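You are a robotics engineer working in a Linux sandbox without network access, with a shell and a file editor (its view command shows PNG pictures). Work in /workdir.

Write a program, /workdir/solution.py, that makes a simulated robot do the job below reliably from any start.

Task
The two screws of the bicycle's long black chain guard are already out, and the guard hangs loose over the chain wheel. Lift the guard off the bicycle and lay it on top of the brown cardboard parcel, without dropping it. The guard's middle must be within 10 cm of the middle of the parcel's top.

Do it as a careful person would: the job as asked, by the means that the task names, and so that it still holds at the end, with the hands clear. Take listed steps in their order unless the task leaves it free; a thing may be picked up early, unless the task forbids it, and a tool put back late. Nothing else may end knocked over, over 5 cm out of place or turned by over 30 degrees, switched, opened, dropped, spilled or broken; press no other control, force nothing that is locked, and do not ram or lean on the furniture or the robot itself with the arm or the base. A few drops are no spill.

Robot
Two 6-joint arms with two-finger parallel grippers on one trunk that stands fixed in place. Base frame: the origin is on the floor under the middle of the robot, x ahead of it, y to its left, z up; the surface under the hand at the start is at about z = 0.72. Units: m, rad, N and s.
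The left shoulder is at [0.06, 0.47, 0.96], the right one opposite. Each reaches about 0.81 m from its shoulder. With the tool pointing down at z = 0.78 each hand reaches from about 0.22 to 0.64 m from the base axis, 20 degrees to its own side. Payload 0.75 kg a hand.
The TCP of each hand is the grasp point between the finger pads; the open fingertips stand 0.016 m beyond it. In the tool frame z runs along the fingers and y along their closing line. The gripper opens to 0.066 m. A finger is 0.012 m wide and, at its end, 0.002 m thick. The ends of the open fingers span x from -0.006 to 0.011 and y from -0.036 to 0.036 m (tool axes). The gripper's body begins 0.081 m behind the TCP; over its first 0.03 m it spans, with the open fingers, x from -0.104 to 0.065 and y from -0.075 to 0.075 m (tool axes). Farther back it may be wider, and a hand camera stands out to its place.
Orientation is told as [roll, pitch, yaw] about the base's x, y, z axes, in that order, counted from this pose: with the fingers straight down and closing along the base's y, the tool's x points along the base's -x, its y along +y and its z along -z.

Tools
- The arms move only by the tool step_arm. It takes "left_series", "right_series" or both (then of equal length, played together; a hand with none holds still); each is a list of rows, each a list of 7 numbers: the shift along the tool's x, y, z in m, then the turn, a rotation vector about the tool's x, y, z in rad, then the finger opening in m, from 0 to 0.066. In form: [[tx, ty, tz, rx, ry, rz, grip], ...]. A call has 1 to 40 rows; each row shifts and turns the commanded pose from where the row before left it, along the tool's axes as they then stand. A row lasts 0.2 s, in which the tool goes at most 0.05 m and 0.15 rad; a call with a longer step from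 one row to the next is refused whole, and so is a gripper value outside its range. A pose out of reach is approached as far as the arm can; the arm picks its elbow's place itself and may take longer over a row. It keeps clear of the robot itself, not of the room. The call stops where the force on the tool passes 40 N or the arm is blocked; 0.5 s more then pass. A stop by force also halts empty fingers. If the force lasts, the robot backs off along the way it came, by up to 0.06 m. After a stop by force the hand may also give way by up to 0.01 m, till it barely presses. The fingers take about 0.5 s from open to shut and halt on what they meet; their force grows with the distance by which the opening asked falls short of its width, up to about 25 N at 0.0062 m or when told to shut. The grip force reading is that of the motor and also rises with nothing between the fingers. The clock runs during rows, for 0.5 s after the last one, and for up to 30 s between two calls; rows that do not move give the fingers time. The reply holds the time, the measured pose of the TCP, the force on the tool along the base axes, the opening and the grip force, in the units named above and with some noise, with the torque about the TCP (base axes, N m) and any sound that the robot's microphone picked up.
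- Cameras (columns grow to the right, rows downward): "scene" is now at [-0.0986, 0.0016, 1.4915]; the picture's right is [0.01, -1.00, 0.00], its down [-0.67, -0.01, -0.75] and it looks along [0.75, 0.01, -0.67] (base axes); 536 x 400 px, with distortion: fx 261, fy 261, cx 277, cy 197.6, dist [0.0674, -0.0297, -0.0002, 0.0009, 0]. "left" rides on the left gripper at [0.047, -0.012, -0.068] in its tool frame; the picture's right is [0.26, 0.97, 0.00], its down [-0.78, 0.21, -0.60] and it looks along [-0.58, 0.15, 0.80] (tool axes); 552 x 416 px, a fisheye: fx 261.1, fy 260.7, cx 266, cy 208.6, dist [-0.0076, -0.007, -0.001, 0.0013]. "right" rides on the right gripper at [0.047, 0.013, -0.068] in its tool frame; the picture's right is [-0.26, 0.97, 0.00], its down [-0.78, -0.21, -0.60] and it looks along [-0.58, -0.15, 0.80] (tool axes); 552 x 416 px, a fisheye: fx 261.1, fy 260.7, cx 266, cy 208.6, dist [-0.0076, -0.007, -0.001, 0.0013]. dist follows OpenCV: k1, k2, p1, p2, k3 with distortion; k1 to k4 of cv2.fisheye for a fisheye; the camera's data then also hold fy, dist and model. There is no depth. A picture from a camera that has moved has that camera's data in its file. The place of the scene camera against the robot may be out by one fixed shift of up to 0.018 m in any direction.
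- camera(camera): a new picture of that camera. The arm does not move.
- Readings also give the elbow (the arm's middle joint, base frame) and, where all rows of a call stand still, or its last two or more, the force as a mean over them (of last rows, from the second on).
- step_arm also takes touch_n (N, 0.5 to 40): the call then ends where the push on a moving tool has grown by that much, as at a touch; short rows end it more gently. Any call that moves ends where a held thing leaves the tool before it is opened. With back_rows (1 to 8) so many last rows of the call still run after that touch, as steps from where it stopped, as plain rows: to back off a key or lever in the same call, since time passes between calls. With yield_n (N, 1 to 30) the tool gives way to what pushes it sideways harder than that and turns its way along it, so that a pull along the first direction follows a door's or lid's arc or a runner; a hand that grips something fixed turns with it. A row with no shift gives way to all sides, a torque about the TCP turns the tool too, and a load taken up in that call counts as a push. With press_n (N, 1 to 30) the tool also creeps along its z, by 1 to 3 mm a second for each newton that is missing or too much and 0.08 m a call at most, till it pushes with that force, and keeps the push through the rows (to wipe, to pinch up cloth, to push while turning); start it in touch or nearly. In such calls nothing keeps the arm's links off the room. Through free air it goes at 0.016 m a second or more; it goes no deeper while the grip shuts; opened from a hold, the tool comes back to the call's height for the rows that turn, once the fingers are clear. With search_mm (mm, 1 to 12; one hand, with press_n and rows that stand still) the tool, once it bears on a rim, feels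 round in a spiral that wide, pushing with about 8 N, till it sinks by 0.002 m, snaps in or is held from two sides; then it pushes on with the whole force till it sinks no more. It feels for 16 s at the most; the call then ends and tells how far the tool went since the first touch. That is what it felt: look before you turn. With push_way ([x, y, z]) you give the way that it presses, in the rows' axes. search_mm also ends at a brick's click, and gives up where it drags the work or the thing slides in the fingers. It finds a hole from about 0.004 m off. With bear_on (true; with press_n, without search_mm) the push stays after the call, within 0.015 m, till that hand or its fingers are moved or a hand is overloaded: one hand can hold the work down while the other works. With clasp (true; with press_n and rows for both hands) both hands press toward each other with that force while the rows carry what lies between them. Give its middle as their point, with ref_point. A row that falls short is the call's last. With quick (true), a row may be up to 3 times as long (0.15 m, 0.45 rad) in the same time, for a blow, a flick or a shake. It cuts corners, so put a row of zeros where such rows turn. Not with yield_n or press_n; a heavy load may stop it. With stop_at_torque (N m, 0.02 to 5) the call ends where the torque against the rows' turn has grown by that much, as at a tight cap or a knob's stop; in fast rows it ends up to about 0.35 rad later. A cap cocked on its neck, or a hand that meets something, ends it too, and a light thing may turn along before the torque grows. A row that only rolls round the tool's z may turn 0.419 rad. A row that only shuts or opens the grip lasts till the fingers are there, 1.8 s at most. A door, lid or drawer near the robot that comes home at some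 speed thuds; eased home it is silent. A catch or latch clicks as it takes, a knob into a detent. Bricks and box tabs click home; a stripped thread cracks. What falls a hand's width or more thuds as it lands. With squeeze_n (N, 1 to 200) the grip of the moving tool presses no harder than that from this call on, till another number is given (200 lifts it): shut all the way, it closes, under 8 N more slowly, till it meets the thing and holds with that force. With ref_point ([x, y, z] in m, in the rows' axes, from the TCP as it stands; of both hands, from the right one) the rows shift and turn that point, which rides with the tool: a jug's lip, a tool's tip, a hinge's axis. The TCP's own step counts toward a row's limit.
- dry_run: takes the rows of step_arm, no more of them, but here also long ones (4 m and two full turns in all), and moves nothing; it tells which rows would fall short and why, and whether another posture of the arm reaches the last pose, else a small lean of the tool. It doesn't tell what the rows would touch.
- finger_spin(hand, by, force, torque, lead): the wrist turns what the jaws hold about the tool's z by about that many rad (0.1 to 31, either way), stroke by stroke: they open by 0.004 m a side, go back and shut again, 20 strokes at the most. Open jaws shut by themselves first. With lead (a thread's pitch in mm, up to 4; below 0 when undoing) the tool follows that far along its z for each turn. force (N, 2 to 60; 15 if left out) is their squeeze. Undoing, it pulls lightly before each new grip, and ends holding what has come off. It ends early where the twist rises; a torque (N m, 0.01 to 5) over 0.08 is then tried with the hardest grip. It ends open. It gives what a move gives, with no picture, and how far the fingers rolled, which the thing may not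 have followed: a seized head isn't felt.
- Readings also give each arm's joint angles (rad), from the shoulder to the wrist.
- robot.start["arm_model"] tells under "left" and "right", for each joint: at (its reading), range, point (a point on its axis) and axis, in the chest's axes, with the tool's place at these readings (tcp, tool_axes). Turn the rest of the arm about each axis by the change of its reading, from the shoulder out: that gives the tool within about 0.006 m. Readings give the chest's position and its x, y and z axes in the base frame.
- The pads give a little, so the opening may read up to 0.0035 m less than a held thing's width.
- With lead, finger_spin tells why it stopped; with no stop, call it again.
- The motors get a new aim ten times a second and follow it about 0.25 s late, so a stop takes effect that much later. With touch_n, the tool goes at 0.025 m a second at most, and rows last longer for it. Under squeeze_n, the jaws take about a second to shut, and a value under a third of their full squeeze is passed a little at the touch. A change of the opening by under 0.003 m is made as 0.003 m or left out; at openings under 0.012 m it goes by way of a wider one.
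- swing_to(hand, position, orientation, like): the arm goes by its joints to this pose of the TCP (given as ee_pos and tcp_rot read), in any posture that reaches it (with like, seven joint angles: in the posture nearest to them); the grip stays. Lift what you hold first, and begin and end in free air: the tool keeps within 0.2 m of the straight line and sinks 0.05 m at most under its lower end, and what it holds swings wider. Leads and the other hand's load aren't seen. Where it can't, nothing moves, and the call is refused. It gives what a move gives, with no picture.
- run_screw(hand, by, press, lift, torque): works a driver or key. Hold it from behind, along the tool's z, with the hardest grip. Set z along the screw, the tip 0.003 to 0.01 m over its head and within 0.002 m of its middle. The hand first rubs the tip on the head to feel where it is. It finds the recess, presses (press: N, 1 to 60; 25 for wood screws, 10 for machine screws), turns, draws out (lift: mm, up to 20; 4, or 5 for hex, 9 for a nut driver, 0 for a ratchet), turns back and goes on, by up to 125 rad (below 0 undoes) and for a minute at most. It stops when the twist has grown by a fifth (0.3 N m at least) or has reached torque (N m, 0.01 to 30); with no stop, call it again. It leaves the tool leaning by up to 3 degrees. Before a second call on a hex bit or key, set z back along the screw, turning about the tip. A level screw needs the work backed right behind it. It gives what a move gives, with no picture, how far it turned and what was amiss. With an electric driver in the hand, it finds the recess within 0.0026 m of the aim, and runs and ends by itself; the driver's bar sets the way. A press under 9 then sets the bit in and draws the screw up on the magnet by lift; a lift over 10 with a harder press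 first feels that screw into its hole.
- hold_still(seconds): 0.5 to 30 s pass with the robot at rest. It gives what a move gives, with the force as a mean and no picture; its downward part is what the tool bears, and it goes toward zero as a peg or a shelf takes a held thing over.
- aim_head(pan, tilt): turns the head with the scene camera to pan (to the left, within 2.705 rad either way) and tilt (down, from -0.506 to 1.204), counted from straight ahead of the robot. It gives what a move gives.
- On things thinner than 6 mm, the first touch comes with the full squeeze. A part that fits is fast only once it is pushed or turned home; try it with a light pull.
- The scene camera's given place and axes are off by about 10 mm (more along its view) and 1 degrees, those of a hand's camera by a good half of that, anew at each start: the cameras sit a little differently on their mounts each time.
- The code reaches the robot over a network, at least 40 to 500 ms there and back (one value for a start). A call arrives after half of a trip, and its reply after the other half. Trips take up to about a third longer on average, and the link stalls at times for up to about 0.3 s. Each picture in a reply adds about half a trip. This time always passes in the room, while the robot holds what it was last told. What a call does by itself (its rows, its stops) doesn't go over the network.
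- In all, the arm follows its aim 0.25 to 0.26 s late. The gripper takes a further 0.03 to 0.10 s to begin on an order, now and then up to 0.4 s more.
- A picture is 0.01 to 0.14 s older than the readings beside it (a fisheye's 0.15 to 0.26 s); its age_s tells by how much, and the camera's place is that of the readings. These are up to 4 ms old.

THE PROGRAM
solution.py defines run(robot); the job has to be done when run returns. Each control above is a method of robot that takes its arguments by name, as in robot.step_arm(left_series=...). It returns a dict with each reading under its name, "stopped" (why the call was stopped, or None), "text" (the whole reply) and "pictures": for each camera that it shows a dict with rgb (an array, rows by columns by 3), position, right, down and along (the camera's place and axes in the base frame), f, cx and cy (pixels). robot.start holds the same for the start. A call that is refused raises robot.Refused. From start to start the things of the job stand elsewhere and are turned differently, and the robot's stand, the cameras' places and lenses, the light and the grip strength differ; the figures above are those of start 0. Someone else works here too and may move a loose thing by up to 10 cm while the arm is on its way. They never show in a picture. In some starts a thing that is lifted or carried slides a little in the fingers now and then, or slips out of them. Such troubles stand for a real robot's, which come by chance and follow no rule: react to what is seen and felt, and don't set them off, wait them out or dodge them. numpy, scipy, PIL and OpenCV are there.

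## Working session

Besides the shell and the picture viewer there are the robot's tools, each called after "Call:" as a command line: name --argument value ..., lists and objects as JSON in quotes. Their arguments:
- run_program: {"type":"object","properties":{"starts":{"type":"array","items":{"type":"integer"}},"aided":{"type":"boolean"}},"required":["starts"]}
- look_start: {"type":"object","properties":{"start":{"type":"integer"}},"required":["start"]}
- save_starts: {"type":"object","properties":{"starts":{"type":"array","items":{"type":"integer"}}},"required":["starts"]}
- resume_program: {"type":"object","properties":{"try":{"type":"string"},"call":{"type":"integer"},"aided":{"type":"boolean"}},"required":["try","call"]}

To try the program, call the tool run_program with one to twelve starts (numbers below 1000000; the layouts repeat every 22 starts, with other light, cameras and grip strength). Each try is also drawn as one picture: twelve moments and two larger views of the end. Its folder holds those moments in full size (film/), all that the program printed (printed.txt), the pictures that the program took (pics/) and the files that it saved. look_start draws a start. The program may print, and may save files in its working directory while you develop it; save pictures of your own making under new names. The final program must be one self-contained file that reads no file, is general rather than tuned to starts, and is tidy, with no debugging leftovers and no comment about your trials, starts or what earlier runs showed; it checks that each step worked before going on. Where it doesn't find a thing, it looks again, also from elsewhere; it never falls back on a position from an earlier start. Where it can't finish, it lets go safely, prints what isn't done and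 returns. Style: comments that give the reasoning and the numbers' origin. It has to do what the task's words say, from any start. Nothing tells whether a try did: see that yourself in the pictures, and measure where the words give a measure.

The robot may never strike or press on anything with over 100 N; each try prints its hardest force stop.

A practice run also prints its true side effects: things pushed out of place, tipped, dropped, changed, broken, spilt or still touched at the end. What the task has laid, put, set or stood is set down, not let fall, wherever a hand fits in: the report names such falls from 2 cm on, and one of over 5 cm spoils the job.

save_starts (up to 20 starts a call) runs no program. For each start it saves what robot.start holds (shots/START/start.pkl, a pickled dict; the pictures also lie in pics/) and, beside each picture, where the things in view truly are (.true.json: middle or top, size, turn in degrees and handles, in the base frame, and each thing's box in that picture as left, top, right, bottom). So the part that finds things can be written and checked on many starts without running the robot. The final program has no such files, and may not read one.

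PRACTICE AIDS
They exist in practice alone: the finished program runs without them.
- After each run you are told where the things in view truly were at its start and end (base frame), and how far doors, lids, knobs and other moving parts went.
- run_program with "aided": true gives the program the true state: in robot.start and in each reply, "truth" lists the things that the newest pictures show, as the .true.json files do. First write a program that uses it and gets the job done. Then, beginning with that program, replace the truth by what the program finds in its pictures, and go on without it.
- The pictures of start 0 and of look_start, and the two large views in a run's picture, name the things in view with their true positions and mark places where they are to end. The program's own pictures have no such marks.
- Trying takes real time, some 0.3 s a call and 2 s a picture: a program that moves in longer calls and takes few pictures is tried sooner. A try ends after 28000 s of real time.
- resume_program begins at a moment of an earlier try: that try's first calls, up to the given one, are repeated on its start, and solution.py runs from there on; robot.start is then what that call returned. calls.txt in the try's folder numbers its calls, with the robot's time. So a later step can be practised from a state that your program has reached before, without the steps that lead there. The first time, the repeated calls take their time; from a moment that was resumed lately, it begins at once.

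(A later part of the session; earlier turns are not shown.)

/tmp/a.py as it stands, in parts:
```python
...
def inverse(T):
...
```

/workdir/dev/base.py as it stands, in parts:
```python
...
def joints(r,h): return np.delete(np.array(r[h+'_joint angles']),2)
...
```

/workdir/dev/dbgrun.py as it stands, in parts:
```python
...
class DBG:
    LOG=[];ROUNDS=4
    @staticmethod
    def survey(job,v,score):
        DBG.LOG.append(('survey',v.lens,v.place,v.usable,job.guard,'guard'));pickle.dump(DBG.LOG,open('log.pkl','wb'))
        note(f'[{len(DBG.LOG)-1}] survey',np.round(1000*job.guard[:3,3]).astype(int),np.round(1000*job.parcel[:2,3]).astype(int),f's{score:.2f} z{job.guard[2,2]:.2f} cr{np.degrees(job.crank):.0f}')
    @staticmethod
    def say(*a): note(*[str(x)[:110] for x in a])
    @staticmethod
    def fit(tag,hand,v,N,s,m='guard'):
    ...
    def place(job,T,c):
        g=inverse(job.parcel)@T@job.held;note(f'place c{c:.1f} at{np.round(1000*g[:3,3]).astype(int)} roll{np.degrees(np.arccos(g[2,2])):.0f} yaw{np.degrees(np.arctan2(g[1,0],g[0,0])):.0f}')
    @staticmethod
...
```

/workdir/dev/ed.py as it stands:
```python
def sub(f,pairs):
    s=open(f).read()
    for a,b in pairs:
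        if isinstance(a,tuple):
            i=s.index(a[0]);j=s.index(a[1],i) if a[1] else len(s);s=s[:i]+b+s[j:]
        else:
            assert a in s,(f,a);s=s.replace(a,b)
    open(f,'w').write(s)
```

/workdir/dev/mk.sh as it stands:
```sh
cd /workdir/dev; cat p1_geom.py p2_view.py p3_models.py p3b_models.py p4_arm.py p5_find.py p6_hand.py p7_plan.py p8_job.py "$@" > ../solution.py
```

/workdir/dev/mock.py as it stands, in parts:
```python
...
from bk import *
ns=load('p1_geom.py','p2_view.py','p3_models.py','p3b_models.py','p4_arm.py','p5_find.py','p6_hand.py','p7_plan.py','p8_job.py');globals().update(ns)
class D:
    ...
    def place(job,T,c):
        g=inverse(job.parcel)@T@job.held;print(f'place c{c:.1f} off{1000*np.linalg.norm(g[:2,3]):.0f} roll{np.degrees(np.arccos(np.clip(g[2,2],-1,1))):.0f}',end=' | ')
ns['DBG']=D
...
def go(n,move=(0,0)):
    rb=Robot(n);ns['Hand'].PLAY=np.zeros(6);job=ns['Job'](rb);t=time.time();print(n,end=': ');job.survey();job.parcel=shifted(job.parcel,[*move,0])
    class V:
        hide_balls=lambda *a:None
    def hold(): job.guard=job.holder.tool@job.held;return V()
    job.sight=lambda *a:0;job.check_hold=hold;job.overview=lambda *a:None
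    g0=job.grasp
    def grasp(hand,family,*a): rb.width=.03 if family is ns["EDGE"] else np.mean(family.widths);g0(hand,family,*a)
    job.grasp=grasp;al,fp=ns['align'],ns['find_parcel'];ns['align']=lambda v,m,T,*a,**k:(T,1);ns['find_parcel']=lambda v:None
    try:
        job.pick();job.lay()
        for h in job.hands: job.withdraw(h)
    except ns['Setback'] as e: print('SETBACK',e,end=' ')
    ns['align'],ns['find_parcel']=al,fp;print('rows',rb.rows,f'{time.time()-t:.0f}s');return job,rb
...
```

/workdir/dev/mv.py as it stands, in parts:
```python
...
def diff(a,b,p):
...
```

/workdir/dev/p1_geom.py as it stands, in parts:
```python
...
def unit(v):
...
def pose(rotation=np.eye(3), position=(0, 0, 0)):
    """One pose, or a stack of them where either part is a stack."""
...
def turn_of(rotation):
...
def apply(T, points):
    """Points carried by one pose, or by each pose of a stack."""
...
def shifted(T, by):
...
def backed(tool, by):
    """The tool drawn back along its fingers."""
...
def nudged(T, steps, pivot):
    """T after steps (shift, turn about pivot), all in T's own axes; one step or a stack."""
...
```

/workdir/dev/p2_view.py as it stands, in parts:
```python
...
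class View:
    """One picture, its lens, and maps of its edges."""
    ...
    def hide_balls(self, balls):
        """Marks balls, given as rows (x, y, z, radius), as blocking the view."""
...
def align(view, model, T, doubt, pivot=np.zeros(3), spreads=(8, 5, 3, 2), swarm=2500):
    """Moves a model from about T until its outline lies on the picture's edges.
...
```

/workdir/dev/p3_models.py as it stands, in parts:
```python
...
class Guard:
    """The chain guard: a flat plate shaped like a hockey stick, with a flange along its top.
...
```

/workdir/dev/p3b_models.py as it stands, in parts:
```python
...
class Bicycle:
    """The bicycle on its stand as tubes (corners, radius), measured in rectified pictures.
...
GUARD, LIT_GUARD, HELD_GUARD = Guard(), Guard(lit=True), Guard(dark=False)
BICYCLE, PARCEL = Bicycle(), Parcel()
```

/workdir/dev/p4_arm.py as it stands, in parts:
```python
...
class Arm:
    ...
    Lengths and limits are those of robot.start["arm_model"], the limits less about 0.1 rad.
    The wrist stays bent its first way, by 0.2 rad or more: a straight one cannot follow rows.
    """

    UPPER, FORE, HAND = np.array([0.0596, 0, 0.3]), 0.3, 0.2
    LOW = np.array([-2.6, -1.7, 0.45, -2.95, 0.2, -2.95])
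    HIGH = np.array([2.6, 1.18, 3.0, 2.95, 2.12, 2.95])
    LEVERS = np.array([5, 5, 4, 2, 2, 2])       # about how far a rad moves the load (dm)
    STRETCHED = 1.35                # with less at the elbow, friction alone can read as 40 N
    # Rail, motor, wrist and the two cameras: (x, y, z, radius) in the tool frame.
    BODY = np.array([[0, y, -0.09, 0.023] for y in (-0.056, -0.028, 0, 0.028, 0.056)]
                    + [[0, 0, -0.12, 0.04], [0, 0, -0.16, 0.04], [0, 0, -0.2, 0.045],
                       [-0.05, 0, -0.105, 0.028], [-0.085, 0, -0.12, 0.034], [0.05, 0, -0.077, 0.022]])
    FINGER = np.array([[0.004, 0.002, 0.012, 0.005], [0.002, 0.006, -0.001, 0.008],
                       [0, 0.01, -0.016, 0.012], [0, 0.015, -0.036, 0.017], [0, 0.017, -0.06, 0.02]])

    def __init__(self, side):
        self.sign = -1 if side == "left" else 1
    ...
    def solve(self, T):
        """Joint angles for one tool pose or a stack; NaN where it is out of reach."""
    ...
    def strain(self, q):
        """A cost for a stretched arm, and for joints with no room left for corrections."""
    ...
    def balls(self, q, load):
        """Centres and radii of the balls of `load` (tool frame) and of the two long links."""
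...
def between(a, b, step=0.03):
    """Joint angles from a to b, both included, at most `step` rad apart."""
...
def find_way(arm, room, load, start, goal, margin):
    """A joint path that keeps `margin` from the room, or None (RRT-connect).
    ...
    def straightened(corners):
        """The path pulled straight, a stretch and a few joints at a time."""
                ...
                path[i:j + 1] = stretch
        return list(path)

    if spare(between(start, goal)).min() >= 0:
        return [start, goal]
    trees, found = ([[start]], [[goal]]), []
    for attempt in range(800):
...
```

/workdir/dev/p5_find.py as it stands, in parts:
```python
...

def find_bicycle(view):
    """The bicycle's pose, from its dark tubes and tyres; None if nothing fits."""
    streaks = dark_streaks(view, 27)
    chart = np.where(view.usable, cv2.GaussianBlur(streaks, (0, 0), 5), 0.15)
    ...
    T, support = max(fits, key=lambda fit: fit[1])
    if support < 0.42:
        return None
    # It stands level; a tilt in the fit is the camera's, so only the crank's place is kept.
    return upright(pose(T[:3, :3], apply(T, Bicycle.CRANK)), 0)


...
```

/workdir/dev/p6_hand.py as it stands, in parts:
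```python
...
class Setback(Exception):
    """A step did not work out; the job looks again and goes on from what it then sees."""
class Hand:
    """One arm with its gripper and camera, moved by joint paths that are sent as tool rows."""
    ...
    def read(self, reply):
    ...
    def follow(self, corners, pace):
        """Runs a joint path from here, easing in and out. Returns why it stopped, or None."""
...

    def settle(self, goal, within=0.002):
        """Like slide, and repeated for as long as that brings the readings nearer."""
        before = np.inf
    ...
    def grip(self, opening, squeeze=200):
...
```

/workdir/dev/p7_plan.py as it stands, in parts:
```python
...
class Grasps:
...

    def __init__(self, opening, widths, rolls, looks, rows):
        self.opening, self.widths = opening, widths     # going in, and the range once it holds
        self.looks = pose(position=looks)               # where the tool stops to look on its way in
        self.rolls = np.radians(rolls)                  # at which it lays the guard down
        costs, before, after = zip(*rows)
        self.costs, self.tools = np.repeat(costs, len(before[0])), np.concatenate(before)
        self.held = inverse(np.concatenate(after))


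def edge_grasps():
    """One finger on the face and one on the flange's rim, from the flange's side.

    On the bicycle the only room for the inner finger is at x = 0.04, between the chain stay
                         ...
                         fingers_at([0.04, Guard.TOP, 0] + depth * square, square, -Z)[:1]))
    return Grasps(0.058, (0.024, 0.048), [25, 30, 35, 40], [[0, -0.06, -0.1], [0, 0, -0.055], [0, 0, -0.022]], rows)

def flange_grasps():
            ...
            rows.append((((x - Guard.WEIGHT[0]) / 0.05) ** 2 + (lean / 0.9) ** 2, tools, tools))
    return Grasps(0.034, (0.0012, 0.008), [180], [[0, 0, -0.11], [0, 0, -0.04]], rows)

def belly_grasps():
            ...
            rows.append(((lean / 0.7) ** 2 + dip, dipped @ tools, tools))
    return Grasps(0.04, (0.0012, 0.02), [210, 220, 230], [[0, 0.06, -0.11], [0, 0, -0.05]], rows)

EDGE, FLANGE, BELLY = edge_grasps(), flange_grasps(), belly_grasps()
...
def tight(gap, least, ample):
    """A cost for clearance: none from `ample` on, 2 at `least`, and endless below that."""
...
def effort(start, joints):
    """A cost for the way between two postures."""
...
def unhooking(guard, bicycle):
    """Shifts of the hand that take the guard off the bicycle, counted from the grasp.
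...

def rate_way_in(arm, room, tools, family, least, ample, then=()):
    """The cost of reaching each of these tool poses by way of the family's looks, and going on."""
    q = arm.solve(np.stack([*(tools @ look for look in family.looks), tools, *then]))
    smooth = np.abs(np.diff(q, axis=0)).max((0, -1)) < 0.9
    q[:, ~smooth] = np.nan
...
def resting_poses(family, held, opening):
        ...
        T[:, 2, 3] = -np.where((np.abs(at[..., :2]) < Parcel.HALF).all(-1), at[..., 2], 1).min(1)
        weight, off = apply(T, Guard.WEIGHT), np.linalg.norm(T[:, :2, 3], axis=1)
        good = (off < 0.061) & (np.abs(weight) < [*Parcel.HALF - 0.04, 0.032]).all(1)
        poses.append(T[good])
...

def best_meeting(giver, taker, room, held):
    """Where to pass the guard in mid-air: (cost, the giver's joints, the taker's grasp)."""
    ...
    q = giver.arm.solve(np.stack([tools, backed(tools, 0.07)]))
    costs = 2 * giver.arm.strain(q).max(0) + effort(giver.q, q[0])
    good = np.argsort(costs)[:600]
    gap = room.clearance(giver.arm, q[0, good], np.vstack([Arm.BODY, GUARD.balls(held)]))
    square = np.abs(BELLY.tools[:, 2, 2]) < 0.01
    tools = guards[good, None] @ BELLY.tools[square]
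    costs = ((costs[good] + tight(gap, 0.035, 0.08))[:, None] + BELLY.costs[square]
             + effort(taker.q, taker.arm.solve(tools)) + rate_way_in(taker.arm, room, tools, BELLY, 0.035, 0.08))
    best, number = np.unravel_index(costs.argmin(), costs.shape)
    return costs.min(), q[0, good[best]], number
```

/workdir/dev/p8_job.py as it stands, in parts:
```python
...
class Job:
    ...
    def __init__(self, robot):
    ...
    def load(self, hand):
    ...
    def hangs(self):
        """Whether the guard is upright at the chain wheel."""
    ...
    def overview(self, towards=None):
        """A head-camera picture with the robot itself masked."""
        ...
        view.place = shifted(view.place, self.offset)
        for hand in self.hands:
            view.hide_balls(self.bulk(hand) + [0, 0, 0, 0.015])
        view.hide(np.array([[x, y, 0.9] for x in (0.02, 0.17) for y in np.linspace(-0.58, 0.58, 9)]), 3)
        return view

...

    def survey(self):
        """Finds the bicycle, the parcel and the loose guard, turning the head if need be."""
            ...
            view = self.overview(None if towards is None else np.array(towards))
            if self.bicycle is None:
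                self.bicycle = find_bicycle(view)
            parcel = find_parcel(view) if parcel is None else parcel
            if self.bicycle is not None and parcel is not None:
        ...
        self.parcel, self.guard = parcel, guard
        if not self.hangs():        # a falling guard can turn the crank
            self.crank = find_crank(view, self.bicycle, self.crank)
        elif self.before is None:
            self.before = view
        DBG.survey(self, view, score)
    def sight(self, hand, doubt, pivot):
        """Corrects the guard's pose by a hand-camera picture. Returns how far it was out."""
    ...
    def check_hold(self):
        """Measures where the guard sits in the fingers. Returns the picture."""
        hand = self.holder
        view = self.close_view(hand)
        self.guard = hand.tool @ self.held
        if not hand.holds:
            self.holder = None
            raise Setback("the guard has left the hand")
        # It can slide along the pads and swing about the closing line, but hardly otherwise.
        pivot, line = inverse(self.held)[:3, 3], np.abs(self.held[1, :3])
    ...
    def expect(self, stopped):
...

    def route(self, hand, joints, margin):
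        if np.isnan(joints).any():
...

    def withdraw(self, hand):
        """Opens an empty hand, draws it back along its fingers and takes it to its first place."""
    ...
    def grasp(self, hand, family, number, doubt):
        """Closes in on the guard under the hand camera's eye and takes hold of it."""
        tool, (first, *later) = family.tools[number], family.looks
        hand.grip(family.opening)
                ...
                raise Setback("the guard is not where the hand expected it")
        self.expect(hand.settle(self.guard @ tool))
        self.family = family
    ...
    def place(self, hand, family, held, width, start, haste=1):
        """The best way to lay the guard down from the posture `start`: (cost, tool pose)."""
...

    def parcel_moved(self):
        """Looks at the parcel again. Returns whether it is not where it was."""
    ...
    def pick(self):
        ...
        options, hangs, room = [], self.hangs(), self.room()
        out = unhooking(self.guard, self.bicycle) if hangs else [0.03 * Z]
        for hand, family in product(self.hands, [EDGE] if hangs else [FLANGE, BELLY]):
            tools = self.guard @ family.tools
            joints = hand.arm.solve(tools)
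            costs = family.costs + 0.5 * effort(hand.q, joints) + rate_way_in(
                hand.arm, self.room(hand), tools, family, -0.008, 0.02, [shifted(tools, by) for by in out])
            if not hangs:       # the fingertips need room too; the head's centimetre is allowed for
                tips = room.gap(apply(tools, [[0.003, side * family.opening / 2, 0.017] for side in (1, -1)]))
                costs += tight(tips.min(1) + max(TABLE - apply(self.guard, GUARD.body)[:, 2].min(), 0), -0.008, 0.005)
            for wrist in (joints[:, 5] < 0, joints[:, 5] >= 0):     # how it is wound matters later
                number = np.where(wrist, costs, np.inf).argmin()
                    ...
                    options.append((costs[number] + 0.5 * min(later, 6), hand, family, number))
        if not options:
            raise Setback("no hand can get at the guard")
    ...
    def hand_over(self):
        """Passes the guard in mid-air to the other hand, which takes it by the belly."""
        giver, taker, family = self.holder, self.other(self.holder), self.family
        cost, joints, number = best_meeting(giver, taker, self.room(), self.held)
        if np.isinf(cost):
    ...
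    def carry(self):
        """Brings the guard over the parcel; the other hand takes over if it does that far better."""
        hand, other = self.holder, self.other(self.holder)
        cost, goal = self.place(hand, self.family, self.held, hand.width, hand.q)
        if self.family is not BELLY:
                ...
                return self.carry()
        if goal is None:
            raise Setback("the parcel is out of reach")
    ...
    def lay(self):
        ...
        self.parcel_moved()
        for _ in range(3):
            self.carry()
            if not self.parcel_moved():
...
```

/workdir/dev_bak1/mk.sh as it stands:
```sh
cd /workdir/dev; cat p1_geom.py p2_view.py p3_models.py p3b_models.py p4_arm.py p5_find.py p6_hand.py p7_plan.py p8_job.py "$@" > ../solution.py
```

Call:
resume_program --try "040_start290" --call 69 --aided true

```text
start 290: the program ran to its end; ended at 143 s after 19 calls; force stops 6, the hardest at 40 N; side effects: chain guard is still touched; picture: runs/041_start290/film.png
truly, at the start (base frame, m): chain guard middle [0.605, 0.123, 1.022], turned -92.0 degrees; parcel middle [0.456, -0.118, 0.795], turned 30.0 degrees; stand catch middle [0.58, 0.531, 1.092], turned to -0.0 degrees (shut 0.0, open 90.0); rear sprocket middle [0.615, 0.497, 1.112], turned to -2.3 degrees (shut 0.0, open 360.0); rear wheel middle [0.662, 0.497, 1.112], turned to 0.0 degrees (shut 0.0, open 360.0); front wheel middle [0.622, -0.621, 1.063], turned to -0.6 degrees (shut 0.0, open 360.0); rear guard bracket middle [0.599, 0.237, 1.11], turned to 0.0 degrees (shut 0.0, open 0.0); front brake stirrup middle [0.639, -0.448, 1.407], slid to -0.0 (shut 0.0, open 0.004)
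truly, at the end (base frame, m): chain guard middle [0.255, -0.154, 1.187], turned 2.0 degrees; parcel middle [0.456, -0.118, 0.795], turned 30.0 degrees; front guard bracket middle [0.607, -0.1, 1.087], turned to 0.0 degrees (shut 0.0, open 0.0); lower bell crank middle [0.637, -0.066, 1.101], turned to -0.0 degrees (shut -1.0, open 5.0); right pedal middle [0.512, 0.128, 0.938], turned to 0.0 degrees (shut 0.0, open 360.0); pedal crank middle [0.649, -0.003, 1.058], turned to -2.8 degrees (shut 0.0, open 360.0); long brake rod middle [0.639, -0.185, 1.269], slid to -0.0 (shut -0.001, open 0.005); rear brake stirrup middle [0.659, 0.142, 1.053], slid to -0.0 (shut 0.0, open 0.004); rear guard bracket middle [0.599, 0.237, 1.11], turned to -0.0 degrees (shut 0.0, open 0.0); upper bell crank middle [0.64, -0.325, 1.423], turned to -0.0 degrees (shut -3.0, open 15.0)
truly, parts that move: stand catch turns from 0 (shut) to 90 (open) degrees: -0 at the start, -0 to -0 on the way, -0 at the end; rear sprocket turns from 0 (shut) to 360 (open) degrees: -2.3 at the start, -6.8 to -2.3 on the way, -6.7 at the end; rear wheel turns from 0 (shut) to 360 (open) degrees: 0 at the start, 0 to 0.5 on the way, 0.5 at the end; front wheel turns from 0 (shut) to 360 (open) degrees: -0.6 at the start, -0.6 to -0.6 on the way, -0.6 at the end; rear guard bracket turns from 0 (shut) to 0 (open) degrees: 0 at the start, 0 to 0 on the way, -0 at the end; front brake stirrup slides from 0 (shut) to 4 (open) mm: -0 at the start, -0 to -0 on the way, -0 at the end; right pedal turns from 0 (shut) to 360 (open) degrees: 0 at the start, 0 to 0 on the way, 0 at the end; rear brake stirrup slides from 0 (shut) to 4 (open) mm: -0 at the start, -0 to -0 on the way, -0 at the end
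0  L [-2.  4. -2.] [ 0.332 -0.094  1.2  ] 0.0284 R [-6. -2. -0.] [ 0.291 -0.145  1.227] 0.0027 [0.254, -0.153, 1.191] 39
[0.962, 0.569, 0.0, 1.346, 2.566, 1.178, -1.264]
open  L [-3.  3. -0.] [ 0.332 -0.094  1.201] 0.0583 R [-3. -1. -0.] [ 0.292 -0.145  1.223] 0.0027 [0.255, -0.154, 1.188] 40
back  L [ 11. -18.  -2.] [ 0.336 -0.083  1.181] 0.0583 R [-3. -2.  1.] [ 0.292 -0.145  1.223] 0.0027 [0.255, -0.154, 1.188] 40
back  L [ 13. -19.  -3.] [ 0.337 -0.07   1.17 ] 0.0583 R [-3. -2.  0.] [ 0.292 -0.145  1.222] 0.0027 [0.255, -0.154, 1.188] 40
back  L [ 12. -17.  -4.] [ 0.339 -0.055  1.159] 0.0583 R [-4. -2.  1.] [ 0.292 -0.145  1.222] 0.0027 [0.255, -0.154, 1.188] 40
back  L [ 12. -16.  -5.] [ 0.339 -0.041  1.149] 0.0583 R [-3. -2. -1.] [ 0.292 -0.145  1.222] 0.0027 [0.255, -0.154, 1.187] 40
```

```bash
cd /workdir/dev; cat > b1.py <<'EOF'
from mock import *
import glob,multiprocessing as mp
def mk(l):
    v=View(l[1]);v.usable=l[3];return v
def one(d):
    L=[l for l in pickle.load(open(f'{d}/log.pkl','rb')) if l[1].get('model')!='fisheye'];B0=find_bicycle(mk(L[0]));o=d[8:]
    for l in L[1:]:
        v=mk(l);B=find_bicycle(v);_,s0=align(v,BICYCLE,B0,[.004]*3+[.01]*3,Bicycle.CRANK,spreads=(3,2),swarm=400)
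        if B is None: o+=f' none/{s0:.2f}';continue
        _,s1=align(v,BICYCLE,B,[.004]*3+[.01]*3,Bicycle.CRANK,spreads=(3,2),swarm=400)
        o+=f' {1000*np.linalg.norm(B[:3,3]-B0[:3,3]):.0f}mm,{np.degrees(np.linalg.norm(turn_of(B[:3,:3]@B0[:3,:3].T))):.0f}/{s0:.2f}/{s1:.2f}'
    return o
if __name__=='__main__':
    with mp.Pool(2) as p: print('\n'.join(p.map(one,sorted(glob.glob('../runs/039_*')+glob.glob('../runs/040_*')))))
EOF
time OMP_NUM_THREADS=1 python3 b1.py
```

```text
039_start264 3mm,1/0.67/0.71 26mm,2/0.60/0.76 10mm,0/0.66/0.62 41mm,3/0.68/0.59 8mm,0/0.63/0.56
039_start268 7mm,0/0.67/0.66 19mm,0/0.78/0.64 6mm,0/0.78/0.69 33mm,2/0.78/0.65
039_start271 4mm,0/0.67/0.68 2mm,0/0.67/0.67 5mm,0/0.66/0.67 6mm,0/0.65/0.68
039_start273 1mm,0/0.67/0.66 4mm,0/0.70/0.66 1mm,0/0.62/0.62 2mm,0/0.61/0.62
039_start276 5mm,0/0.63/0.68 5mm,0/0.55/0.54 6mm,0/0.60/0.58 11mm,0/0.68/0.68
039_start278 5mm,0/0.63/0.65 16mm,2/0.54/0.68 18mm,1/0.61/0.62
039_start281 7mm,1/0.70/0.66 9mm,0/0.66/0.67 4mm,0/0.68/0.69 3mm,0/0.66/0.67
039_start283 9mm,0/0.71/0.76 16mm,1/0.66/0.56 9mm,1/0.70/0.68
040_start290 5mm,1/0.55/0.56 7mm,1/0.58/0.60
040_start293 42mm,0/0.42/0.70 47mm,0/0.34/0.68 74mm,2/0.30/0.59
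040_start294 3mm,0/0.54/0.56 26mm,2/0.52/0.59 4mm,0/0.64/0.64 9mm,1/0.56/0.38
040_start295 1mm,0/0.61/0.57 2mm,0/0.48/0.47 2mm,0/0.52/0.54
040_start300 27mm,1/0.65/0.75 9mm,0/0.71/0.71 27mm,1/0.63/0.71
040_start303 10mm,0/0.46/0.50 16mm,1/0.61/0.54 23mm,3/0.47/0.53 4mm,0/0.47/0.54
040_start316 4mm,0/0.42/0.40 6mm,0/0.41/0.39 3mm,0/0.43/0.41
040_start338 12mm,1/0.65/0.67 1mm,0/0.72/0.71 1mm,1/0.60/0.63
real	1m47.517s
user	3m12.065s
sys	0m9.563s
```

```bash
cd /workdir/dev; cat > /tmp/e.py <<'EOF'
import sys; sys.path.insert(0,'/workdir/dev')
from ed import sub
sub('p5_find.py',[
(("def find_bicycle(view):","    streaks = "),'''def find_bicycle(view, last=None):
    """The bicycle's pose, from its dark tubes and tyres; `last` unless another fits far better."""
    still = 0 if last is None else align(view, BICYCLE, last, [0.005] * 3 + [0.01] * 3, Bicycle.CRANK, (3, 2), 400)[1]
    if still > 0.55:
        return last
'''),
("    if support < 0.42:\n        return None\n","    if support < max(0.42, 1.4 * still):\n        return last\n")])
sub('p4_arm.py',[
("        return list(path)\n","        return path\n"),
("        return [start, goal]\n","        return between(start, goal)\n")])
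sub('p6_hand.py',[
(("        for _ in range(3):\n            step = inverse","    def settle("),'''        for attempt in range(4):
            start, step = self.tool, inverse(self.tool) @ goal
            shares = np.linspace(0, 1, int(np.linalg.norm(step[:3, 3]) / 0.02) + 2)[1:, None]
            way = self.arm.solve(nudged(start, shares * np.r_[step[:3, 3], turn_of(step[:3, :3])], np.zeros(3)))
            if np.isnan(way).any() or np.abs(np.diff([self.q, *way], axis=0)).max() > 1.0:
                return "out of reach"
            stopped = self.follow(way, self.SLOW / 2 if attempt else pace)
            if not self.dragged(stopped, start, attempt):
                break
        return stopped

    def dragged(self, stopped, start, attempt):
        """Whether a stop may be due to friction, which alone reads as up to 40 N in some postures.

        If so, a slower attempt gets farther; against an obstacle it does not.
        """
        gained = np.linalg.norm(self.tool[:3, 3] - start[:3, 3])
        return bool(stopped) and "force" in stopped and (attempt == 0 or gained > 0.004)

''')])
sub('p4_arm.py',[("    STRETCHED = 1.35                # with less at the elbow, friction alone can read as 40 N\n","    STRETCHED = 1.35                # with less at the elbow, friction tends to stop the arm\n")])
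sub('p7_plan.py',[
("        self.looks = pose(position=looks)               # where the tool stops to look on its way in\n",""),
("    def __init__(self, opening, widths, rolls, looks, rows):","    def __init__(self, opening, widths, rolls, side, looks, rows):"),
("        self.held = inverse(np.concatenate(after))\n",'''        self.held = inverse(np.concatenate(after))
        # On its way in the tool stops to look, (aside, back) by so much: seen from one side of the
        # closing line, the part between the fingers is not edge on.
        line = self.tools[:, :3, 1] * np.sign(self.tools[:, :3, 1] @ side)[:, None]
        self.looks = np.stack([backed(shifted(self.tools, aside * line), back) for aside, back in looks])
'''),
("[25, 30, 35, 40], [[0, -0.06, -0.1], [0, 0, -0.055], [0, 0, -0.022]], rows","[25, 30, 35, 40], Z, [(0.06, 0.1), (0, 0.055), (0, 0.022)], rows"),
("[180], [[0, 0, -0.11], [0, 0, -0.04]], rows","[180], Y, [(0.045, 0.11), (0, 0.04)], rows"),
("[210, 220, 230], [[0, 0.06, -0.11], [0, 0, -0.05]], rows","[210, 220, 230], Z, [(0.06, 0.11), (0.015, 0.05)], rows"),
(("def rate_way_in(","    smooth ="),'''def rate_way_in(arm, room, stages, least, ample):
    """The cost of going through these stages (a stack of tool poses each) without a stumble."""
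    q = arm.solve(stages)
'''),
(("    square = np.abs(BELLY.tools","    best, number"),'''    square = np.abs(BELLY.tools[:, 2, 2]) < 0.01
    stages = guards[good, None] @ np.stack([*BELLY.looks, BELLY.tools])[:, None, square]
    costs = ((costs[good] + tight(gap, 0.035, 0.08))[:, None] + BELLY.costs[square]
             + effort(taker.q, taker.arm.solve(stages[-1])) + rate_way_in(taker.arm, room, stages, 0.035, 0.08))
'''),
("def best_meeting(giver, taker, room, held):","def best_meeting(giver, taker, room, bicycle, held):"),
("    costs = 2 * giver.arm.strain(q).max(0) + effort(giver.q, q[0])\n","""    # Over the counter, which ends some 0.4 m from the bicycle, rather than over the floor.
    outside = np.maximum(-apply(inverse(bicycle), guards[:, :3, 3])[:, 1] - 0.27, 0)
    costs = 2 * giver.arm.strain(q).max(0) + effort(giver.q, q[0]) + (outside / 0.1) ** 2
"""),
])
sub('p8_job.py',[
("            if self.bicycle is None:\n                self.bicycle = find_bicycle(view)\n","            self.bicycle_moved(view)\n"),
("    def survey(self):",'''    def bicycle_moved(self, view):
        """Looks for the bicycle. Returns whether it is not where it was."""
        seen = find_bicycle(view, self.bicycle)
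        if seen is self.bicycle:
            return False
        if self.guard is not None and self.hangs():
            self.guard = seen @ Bicycle.HANGING
        self.bicycle, self.before = seen, None
        return True

    def survey(self):'''),
("        elif self.before is None:\n","        else:\n"),
("        if not self.hangs():        # a falling guard can turn the crank\n","        if not self.hangs():        # a falling guard can turn the crank\n            view.hide_balls(GUARD.balls(guard) + [0, 0, 0, 0.015])\n"),
(("    def route(self","    def withdraw("),'''    def route(self, hand, joints):
        """A way round the obstacles to these joint angles, and a pace that suits its width."""
        room, pace = self.room(hand), Hand.STEADY if hand is self.holder else Hand.FAST
        for margin in () if np.isnan(joints).any() else self.MARGINS:
            way = find_way(hand.arm, room, self.load(hand), hand.q, joints, margin)
            if way is not None:
                return way, pace
            pace = 2 * Hand.SLOW
        raise Setback("there is no free way for the arm")

    def travel(self, hand, joints, watchful=False):
        """Takes a hand to these joint angles; if watchful, with an eye on the bicycle."""
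        for attempt in range(4):
            start, (way, pace) = hand.tool, self.route(hand, joints)
            for leg in np.array_split(way[1:], min(3, len(way) - 1) if watchful else 1):
                stopped = hand.follow(leg, 1.5 * Hand.SLOW if attempt else pace)
                if watchful and self.bicycle_moved(self.overview()):
                    raise Setback("the bicycle has been moved")
                if stopped:
                    break
            if not hand.dragged(stopped, start, attempt):
                break
        self.expect(stopped)

'''),
(("        tool, (first, *later) = ","        self.expect(hand.settle(self.guard @ tool))"),'''        tool, (first, *later) = family.tools[number], family.looks[:, number]
        hand.grip(family.opening)
        self.travel(hand, hand.arm.solve(self.guard @ first), watchful=not self.holder)
        for _ in range(4):
            out = self.sight(hand, doubt, tool[:3, 3])
            if out < 0.012:
                break
            doubt = doubt if np.isinf(out) else np.multiply(self.FINE, 2)
            self.expect(hand.settle(backed(self.guard @ first, 0.02 * np.isinf(out))))
        else:
            raise Setback("the guard is not where the hand expected it")
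        for look in later:
            self.expect(hand.settle(self.guard @ look))
            # Only beside the chain wheel is it so tight that each of these looks has to succeed.
            if self.sight(hand, self.FINE, tool[:3, 3]) > 0.012 and family is EDGE:
                raise Setback("the guard is not where the hand expected it")
'''),
(("            costs = family.costs + 0.5 * effort","            if not hangs:"),'''            stages = np.stack([*self.guard @ family.looks, tools, *(shifted(tools, by) for by in out)])
            costs = family.costs + 0.5 * effort(hand.q, joints) + rate_way_in(hand.arm, self.room(hand), stages, -0.008, 0.02)
'''),
("best_meeting(giver, taker, self.room(), self.held)","best_meeting(giver, taker, self.room(), self.bicycle, self.held)"),
("        for hand in self.hands:\n            if hand is not self.holder:\n                self.withdraw(hand)\n","        if self.bicycle is not None:\n            self.bicycle_moved(self.overview())\n        for hand in self.hands:\n            if hand is not self.holder:\n                self.withdraw(hand)\n"),
])
sub('dbgrun.py',[("np.arccos(g[2,2])","np.arccos(np.clip(g[2,2],-1,1))"),("ROUNDS=4","ROUNDS=6")])
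sub('mock.py',[("job.sight=lambda *a:0;","job.sight=lambda *a:0;job.bicycle_moved=lambda v:False;")])
EOF
python3 /tmp/e.py; sh mall.sh; cut -c1-130 ../runs/040_start303/dbg.txt | grep -B6 -A3 SETB;  for s in 295 303 300; do grep -A6 'place' ../runs/040_start$s/dbg.txt | tail -7 | cut -c1-100; done
```

```text
0: L E 41 [1.8] | costs 2.7 1.5 | c2.7 off0 roll40 | c2.5 off20 roll40 | rows 204 7s
1: L E 71 [4.1] | costs inf 1.6 | meet 2.5 4  | c1.6 off0 roll130 | c1.3 off0 roll130 | rows 330 11s
2: L E 41 [3.4] | costs 6.4 1.6 | meet 2.1 4  | c1.5 off0 roll130 | c1.0 off0 roll130 | rows 307 10s
3: L E 75 [5.8] | costs 5.1 1.6 | meet 2.3 5  | c1.4 off0 roll130 | c1.1 off0 roll130 | rows 326 8s
4: L E 44 [3.1] | costs 4.2 2.1 | meet 2.2 4  | c2.1 off0 roll130 | c2.0 off20 roll130 | rows 305 9s
5: SETBACK no hand can get at the guard rows 0 4s
6: L E 44 [1.9] | costs 2.7 1.7 | c2.7 off20 roll30 | c2.5 off20 roll35 | rows 214 6s
7: L E 50 [5.3] | costs inf 3.6 | meet 2.8 6  | c3.8 off45 roll130 | c3.3 off45 roll130 | rows 340 10s
8: R F 60 [4.2 4.5 6. ] | costs inf inf | SETBACK the parcel is out of reach rows 70 8s
9: L E 74 [4.] | costs 4.6 2.1 | meet 2.3 3  | c1.5 off0 roll130 | c1.3 off0 roll130 | rows 323 7s
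10: L E 42 [1.5] | costs 2.1 1.5 | c2.1 off28 roll30 | c1.8 off20 roll35 | rows 204 7s
11: L E 42 [3.2] | costs 5.4 1.9 | meet 1.8 4  | c1.9 off0 roll130 | c1.6 off0 roll130 | rows 312 8s
12: L E 45 [3.8 9. ] | costs 6.3 2.8 | meet 2.4 3  | c2.4 off0 roll130 | c1.9 off0 roll130 | rows 307 9s
13: L E 46 [2.] | costs 2.5 1.8 | c2.5 off28 roll35 | c2.4 off28 roll40 | rows 203 6s
14: L E 70 [3.3] | costs 5.0 2.6 | meet 2.4 2  | c2.1 off0 roll140 | c1.2 off0 roll130 | rows 363 13s
15: L E 41 [3.] | costs 5.0 2.0 | meet 2.0 4  | c1.7 off20 roll130 | c1.2 off20 roll130 | rows 305 8s
16: L E 41 [1.7] | costs 2.6 1.8 | c2.6 off0 roll35 | c1.7 off0 roll35 | rows 231 12s
17: L E 48 [4.4] | costs inf 1.6 | meet 2.1 4  | c1.9 off0 roll130 | c1.8 off0 roll130 | rows 310 6s
18: L E 44 [3.9] | costs inf 1.5 | meet 2.1 3  | c1.3 off0 roll140 | c0.8 off0 roll140 | rows 342 11s
19: L E 71 [4.6] | costs inf 1.4 | meet 2.1 3  | c1.5 off0 roll130 | c1.1 off0 roll130 | rows 306 9s
20: L E 74 [3.6] | costs 4.6 2.1 | meet 2.3 3  | c1.7 off0 roll130 | c1.5 off0 roll130 | rows 322 8s
21: L E 42 [1.8] | costs 2.8 1.5 | c2.8 off20 roll35 | c2.0 off20 roll35 | rows 230 9s
[5] hold 0.76 44,60,1 z46,-89,-5
[6] parcel 1.00 [ 0.54 -0.24  0.87] tilt0
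costs inf 1.5
meet 2.0 3 [[-0.15, 0.14, 0.98], [0.36, 0.93, -0.07], [-0.92, 0.34, -0.19], [0.26, -0.01, 1.25]]
[7] hold 0.93 45,59,0 z64,-76,-1
[8] see 0.90 60,-104,80
SETBACK the arm stopped: out of reach
[9] hold 0.92 46,59,1 z65,-76,-1
[10] parcel 1.00 [ 0.541 -0.241  0.87 ] tilt0
costs inf 1.6
place c1.7 at[20  0 46] roll130 yaw132
 [2 2 7] [ 1 -1 -1] w3 [592 -73 921] 165 132 [0.87, 0.973] cr-1.8
 [-1 -2 -5] [0 0 0] w40 [590 -77 919] 165 137 [0.87, 0.968] cr-1.8
 [-2  1 -2] [0 0 0] w40 [591 -73 921] 165 133 [0.87, 0.973] cr-1.8
 [1 3 2] [0 0 0] w40 [ 583 -103  885] 164 180 [0.87, 0.901] cr-1.8
 [0 0 0] [0 0 0] w40 [ 583 -103  885] 164 180 [0.87, 0.901] cr-1.8
[15] survey [ 577 -108  899] [563 -83] s1.74 z-1.00 cr221
place c1.4 at[ 0  0 46] roll130 yaw48
 [ 2  1 10] [ 0 -2  1] w3 [ 559 -230  920] 90 135 [0.869, 0.97] cr-2.0
 [-3 -1 -9] [0 1 0] w40 [ 554 -229  914] 89 145 [0.87, 0.959] cr-2.0
 [-1  0 -2] [0 0 0] w40 [ 559 -229  918] 89 138 [0.87, 0.967] cr-2.0
 [1 0 2] [0 0 0] w40 [ 534 -229  885] 89 180 [0.87, 0.901] cr-2.0
 [0 0 0] [0 0 0] w40 [ 534 -229  885] 89 180 [0.87, 0.901] cr-2.0
[19] survey [ 520 -241  888] [ 540 -240] s1.65 z-1.00 cr221
place c1.9 at[20 20 46] roll130 yaw-48
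 [1 3 5] [1 0 0] w3 [ 378 -115  920] 114 134 [0.87, 0.971] cr-2.5
 [-2  0 -6] [0 0 0] w40 [ 375 -116  916] 114 142 [0.87, 0.963] cr-2.5
 [-1 -1 -1] [0 0 0] w40 [ 378 -114  919] 114 137 [0.87, 0.968] cr-2.5
 [1 1 4] [1 0 0] w40 [ 353 -125  885] 114 180 [0.87, 0.901] cr-2.5
 [0 0 0] [0 0 0] w40 [ 353 -125  885] 114 180 [0.87, 0.901] cr-2.5
[13] survey [ 349 -123  881] [ 407 -123] s1.81 z-1.00 cr221
```

```bash
cd /workdir/dev; cat > /tmp/e.py <<'EOF'
import sys; sys.path.insert(0,'/workdir/dev')
from ed import sub
sub('p7_plan.py',[
("        weight, off = apply(T, Guard.WEIGHT), np.linalg.norm(T[:, :2, 3], axis=1)\n","""        weight, middle = apply(T, Guard.WEIGHT), T[:, :3, 3]
        if roll > np.pi / 2:        # it will turn flat about the flange's corner
            middle = apply(T, [0, Guard.TOP, Guard.FACE]) - Guard.TOP * unit(T[:, :3, 1] * [1, 1, 0])
        off = np.linalg.norm(middle[:, :2], axis=1)
""")])
sub('p8_job.py',[
(("            for wrist in (joints","        if not options"),'''            for number in (first + 4 * costs[first::4].argmin() for first in range(4)):
                if np.isfinite(costs[number]):
                    later, _ = self.place(hand, family, family.held[number], 0.03, joints[number])
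                    options.append((costs[number] + 0.5 * min(later, relays[hand], 20), hand, family, number))
'''),
("        out = unhooking(self.guard, self.bicycle) if hangs else [0.03 * Z]\n","        out = unhooking(self.guard, self.bicycle) if hangs else [0.03 * Z]\n        relays = {hand: self.relay(hand) for hand in self.hands}\n"),
("    def parcel_moved(self):",'''    def relay(self, hand):
        """What it costs this hand to pass the guard on and have the other one lay it down."""
        other = self.other(hand)
        return 1.8 + self.place(other, BELLY, BELLY.held[BELLY.costs.argmin()], 0.003, other.q)[0]

    def parcel_moved(self):'''),
(("        hand, other = self.holder, self.other(self.holder)\n        cost","        if goal is None:"),'''        hand = self.holder
        cost, goal = self.place(hand, self.family, self.held, hand.width, hand.q)
        DBG.say('cost', round(cost, 1))
        if self.family is not BELLY and cost > self.relay(hand):
            self.hand_over()
            return self.carry()
'''),
])
s=open('p8_job.py').read()
s=s.replace('''            for number in (first + 4 * costs[first::4].argmin() for first in range(4)):
                if np.isfinite(costs[number]):
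                    later, _ = self.place(hand, family, family.held[number], 0.03, joints[number])
                    options.append((costs[number] + 0.5 * min(later, relays[hand], 20), hand, family, number))
''','''            for _ in range(6):      # the best few that differ in posture
                number = costs.argmin()
                if np.isinf(costs[number]):
                    break
                later, _ = self.place(hand, family, family.held[number], 0.03, joints[number])
                options.append((costs[number] + 0.5 * min(later, relays[hand], 20), hand, family, number))
                costs[np.abs(joints - joints[number]).max(1) < 0.25] = np.inf
''')
open('p8_job.py','w').write(s)
EOF
python3 /tmp/e.py; export OMP_NUM_THREADS=1;  python3 mock.py 8 30 206 7 > /tmp/a.txt & python3 mock.py 228 250 0 4; wait; cat /tmp/a.txt | sed 's/\[\[.*\]\]//'
```

```text
228: pick right F 28 [2.4 2.8 3.  3.  3.6 4.1 5.3] | cost 2.9 | place c2.9 off28 roll180 | place c2.7 off28 roll180 | rows 179 17s
250: pick right F 111 [ 3.  12.1 12.2  3.9 12.4 12.4  7.9] | cost 1.9 | place c1.9 off20 roll180 | place c2.2 off20 roll180 | rows 155 13s
0: pick left E 39 [1.8 1.5 1.9 2.2 1.9 2.5] | cost 2.0 | place c2.0 off0 roll35 | place c1.7 off0 roll40 | rows 197 9s
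4: pick left E 69 [3.1 3.  3.7 4.  3.7 3.7] | cost 3.8 | place c3.8 off20 roll40 | place c3.3 off20 roll40 | rows 223 23s
8: pick right F 75 [11.2 11.4 11.5 11.5  3.5  3.3  6.6] | cost 2.5 | place c2.5 off28 roll180 | place c2.6 off28 roll180 | rows 167 12s
30: pick right B 1 [11.1 11.1 11.1 11.1 11.7 12.   6.2] | cost 4.9 | place c4.9 off40 roll150 | place c3.8 off40 roll150 | rows 336 32s
206: pick right F 94 [2.5 2.7 2.8 3.1 2.9 3.7 7.9] | cost 2.7 | place c2.7 off40 roll180 | place c2.5 off40 roll180 | rows 145 12s
7: pick left E 50 [5.5 6.4] | cost inf | meet 2.8 6  | cost 4.5 | place c4.5 off28 roll140 | place c4.1 off28 roll140 | rows 352 8s
```

```bash
cd /workdir/dev; cat > /tmp/e.py <<'EOF'
import sys; sys.path.insert(0,'/workdir/dev')
from ed import sub
sub('p8_job.py',[
("""            for _ in range(6):      # the best few that differ in posture
                number = costs.argmin()
                if np.isinf(costs[number]):
                    break
""","""            # Grasps that differ in posture are weighed for as long as one could still win.
            while costs.min() + 0.5 < min((option[0] for option in options), default=np.inf):
                number = costs.argmin()
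""")])
EOF
python3 /tmp/e.py; export OMP_NUM_THREADS=1;  python3 mock.py 8 30 206 | cut -c1-200 > /tmp/a.txt & python3 mock.py 228 250 3 | cut -c1-200; wait; cat /tmp/a.txt; sh mk.sh dbgrun.py
```

```text
228: pick right F 28 [2.4 2.8 3.  3. ] | cost 2.9 | place c2.9 off28 roll180 | place c2.7 off28 roll180 | rows 179 17s
250: pick right F 111 [ 3.  12.1 12.2  3.9 12.4 12.4] | cost 1.9 | place c1.9 off20 roll180 | place c2.2 off20 roll180 | rows 155 11s
3: pick left E 75 [5.1 5.3 5.6 6.3] | cost 5.1 | meet 2.3 5 [[0.97, -0.24, -0.09], [0.2, 0.93, -0.32], [0.16, 0.29, 0.94], [0.48, -0.07, 1.13]] | cost 1.6 | place c1.6 off20 roll130 | place c1.2 off20
8: pick right F 75 [11.2 11.4 11.5 11.5  3.5  3.3] | cost 2.5 | place c2.5 off28 roll180 | place c2.6 off28 roll180 | rows 167 12s
30: pick right F 109 [11.1 11.1 11.1 11.1 11.7 12.  12.3 13.2 13.8  5.5  6.2] | cost 3.1 | place c3.1 off45 roll180 | place c3.7 off45 roll180 | rows 169 14s
206: pick right F 94 [2.5 2.7 2.8 3.1 2.9] | cost 2.7 | place c2.7 off40 roll180 | place c2.5 off40 roll180 | rows 145 10s
```

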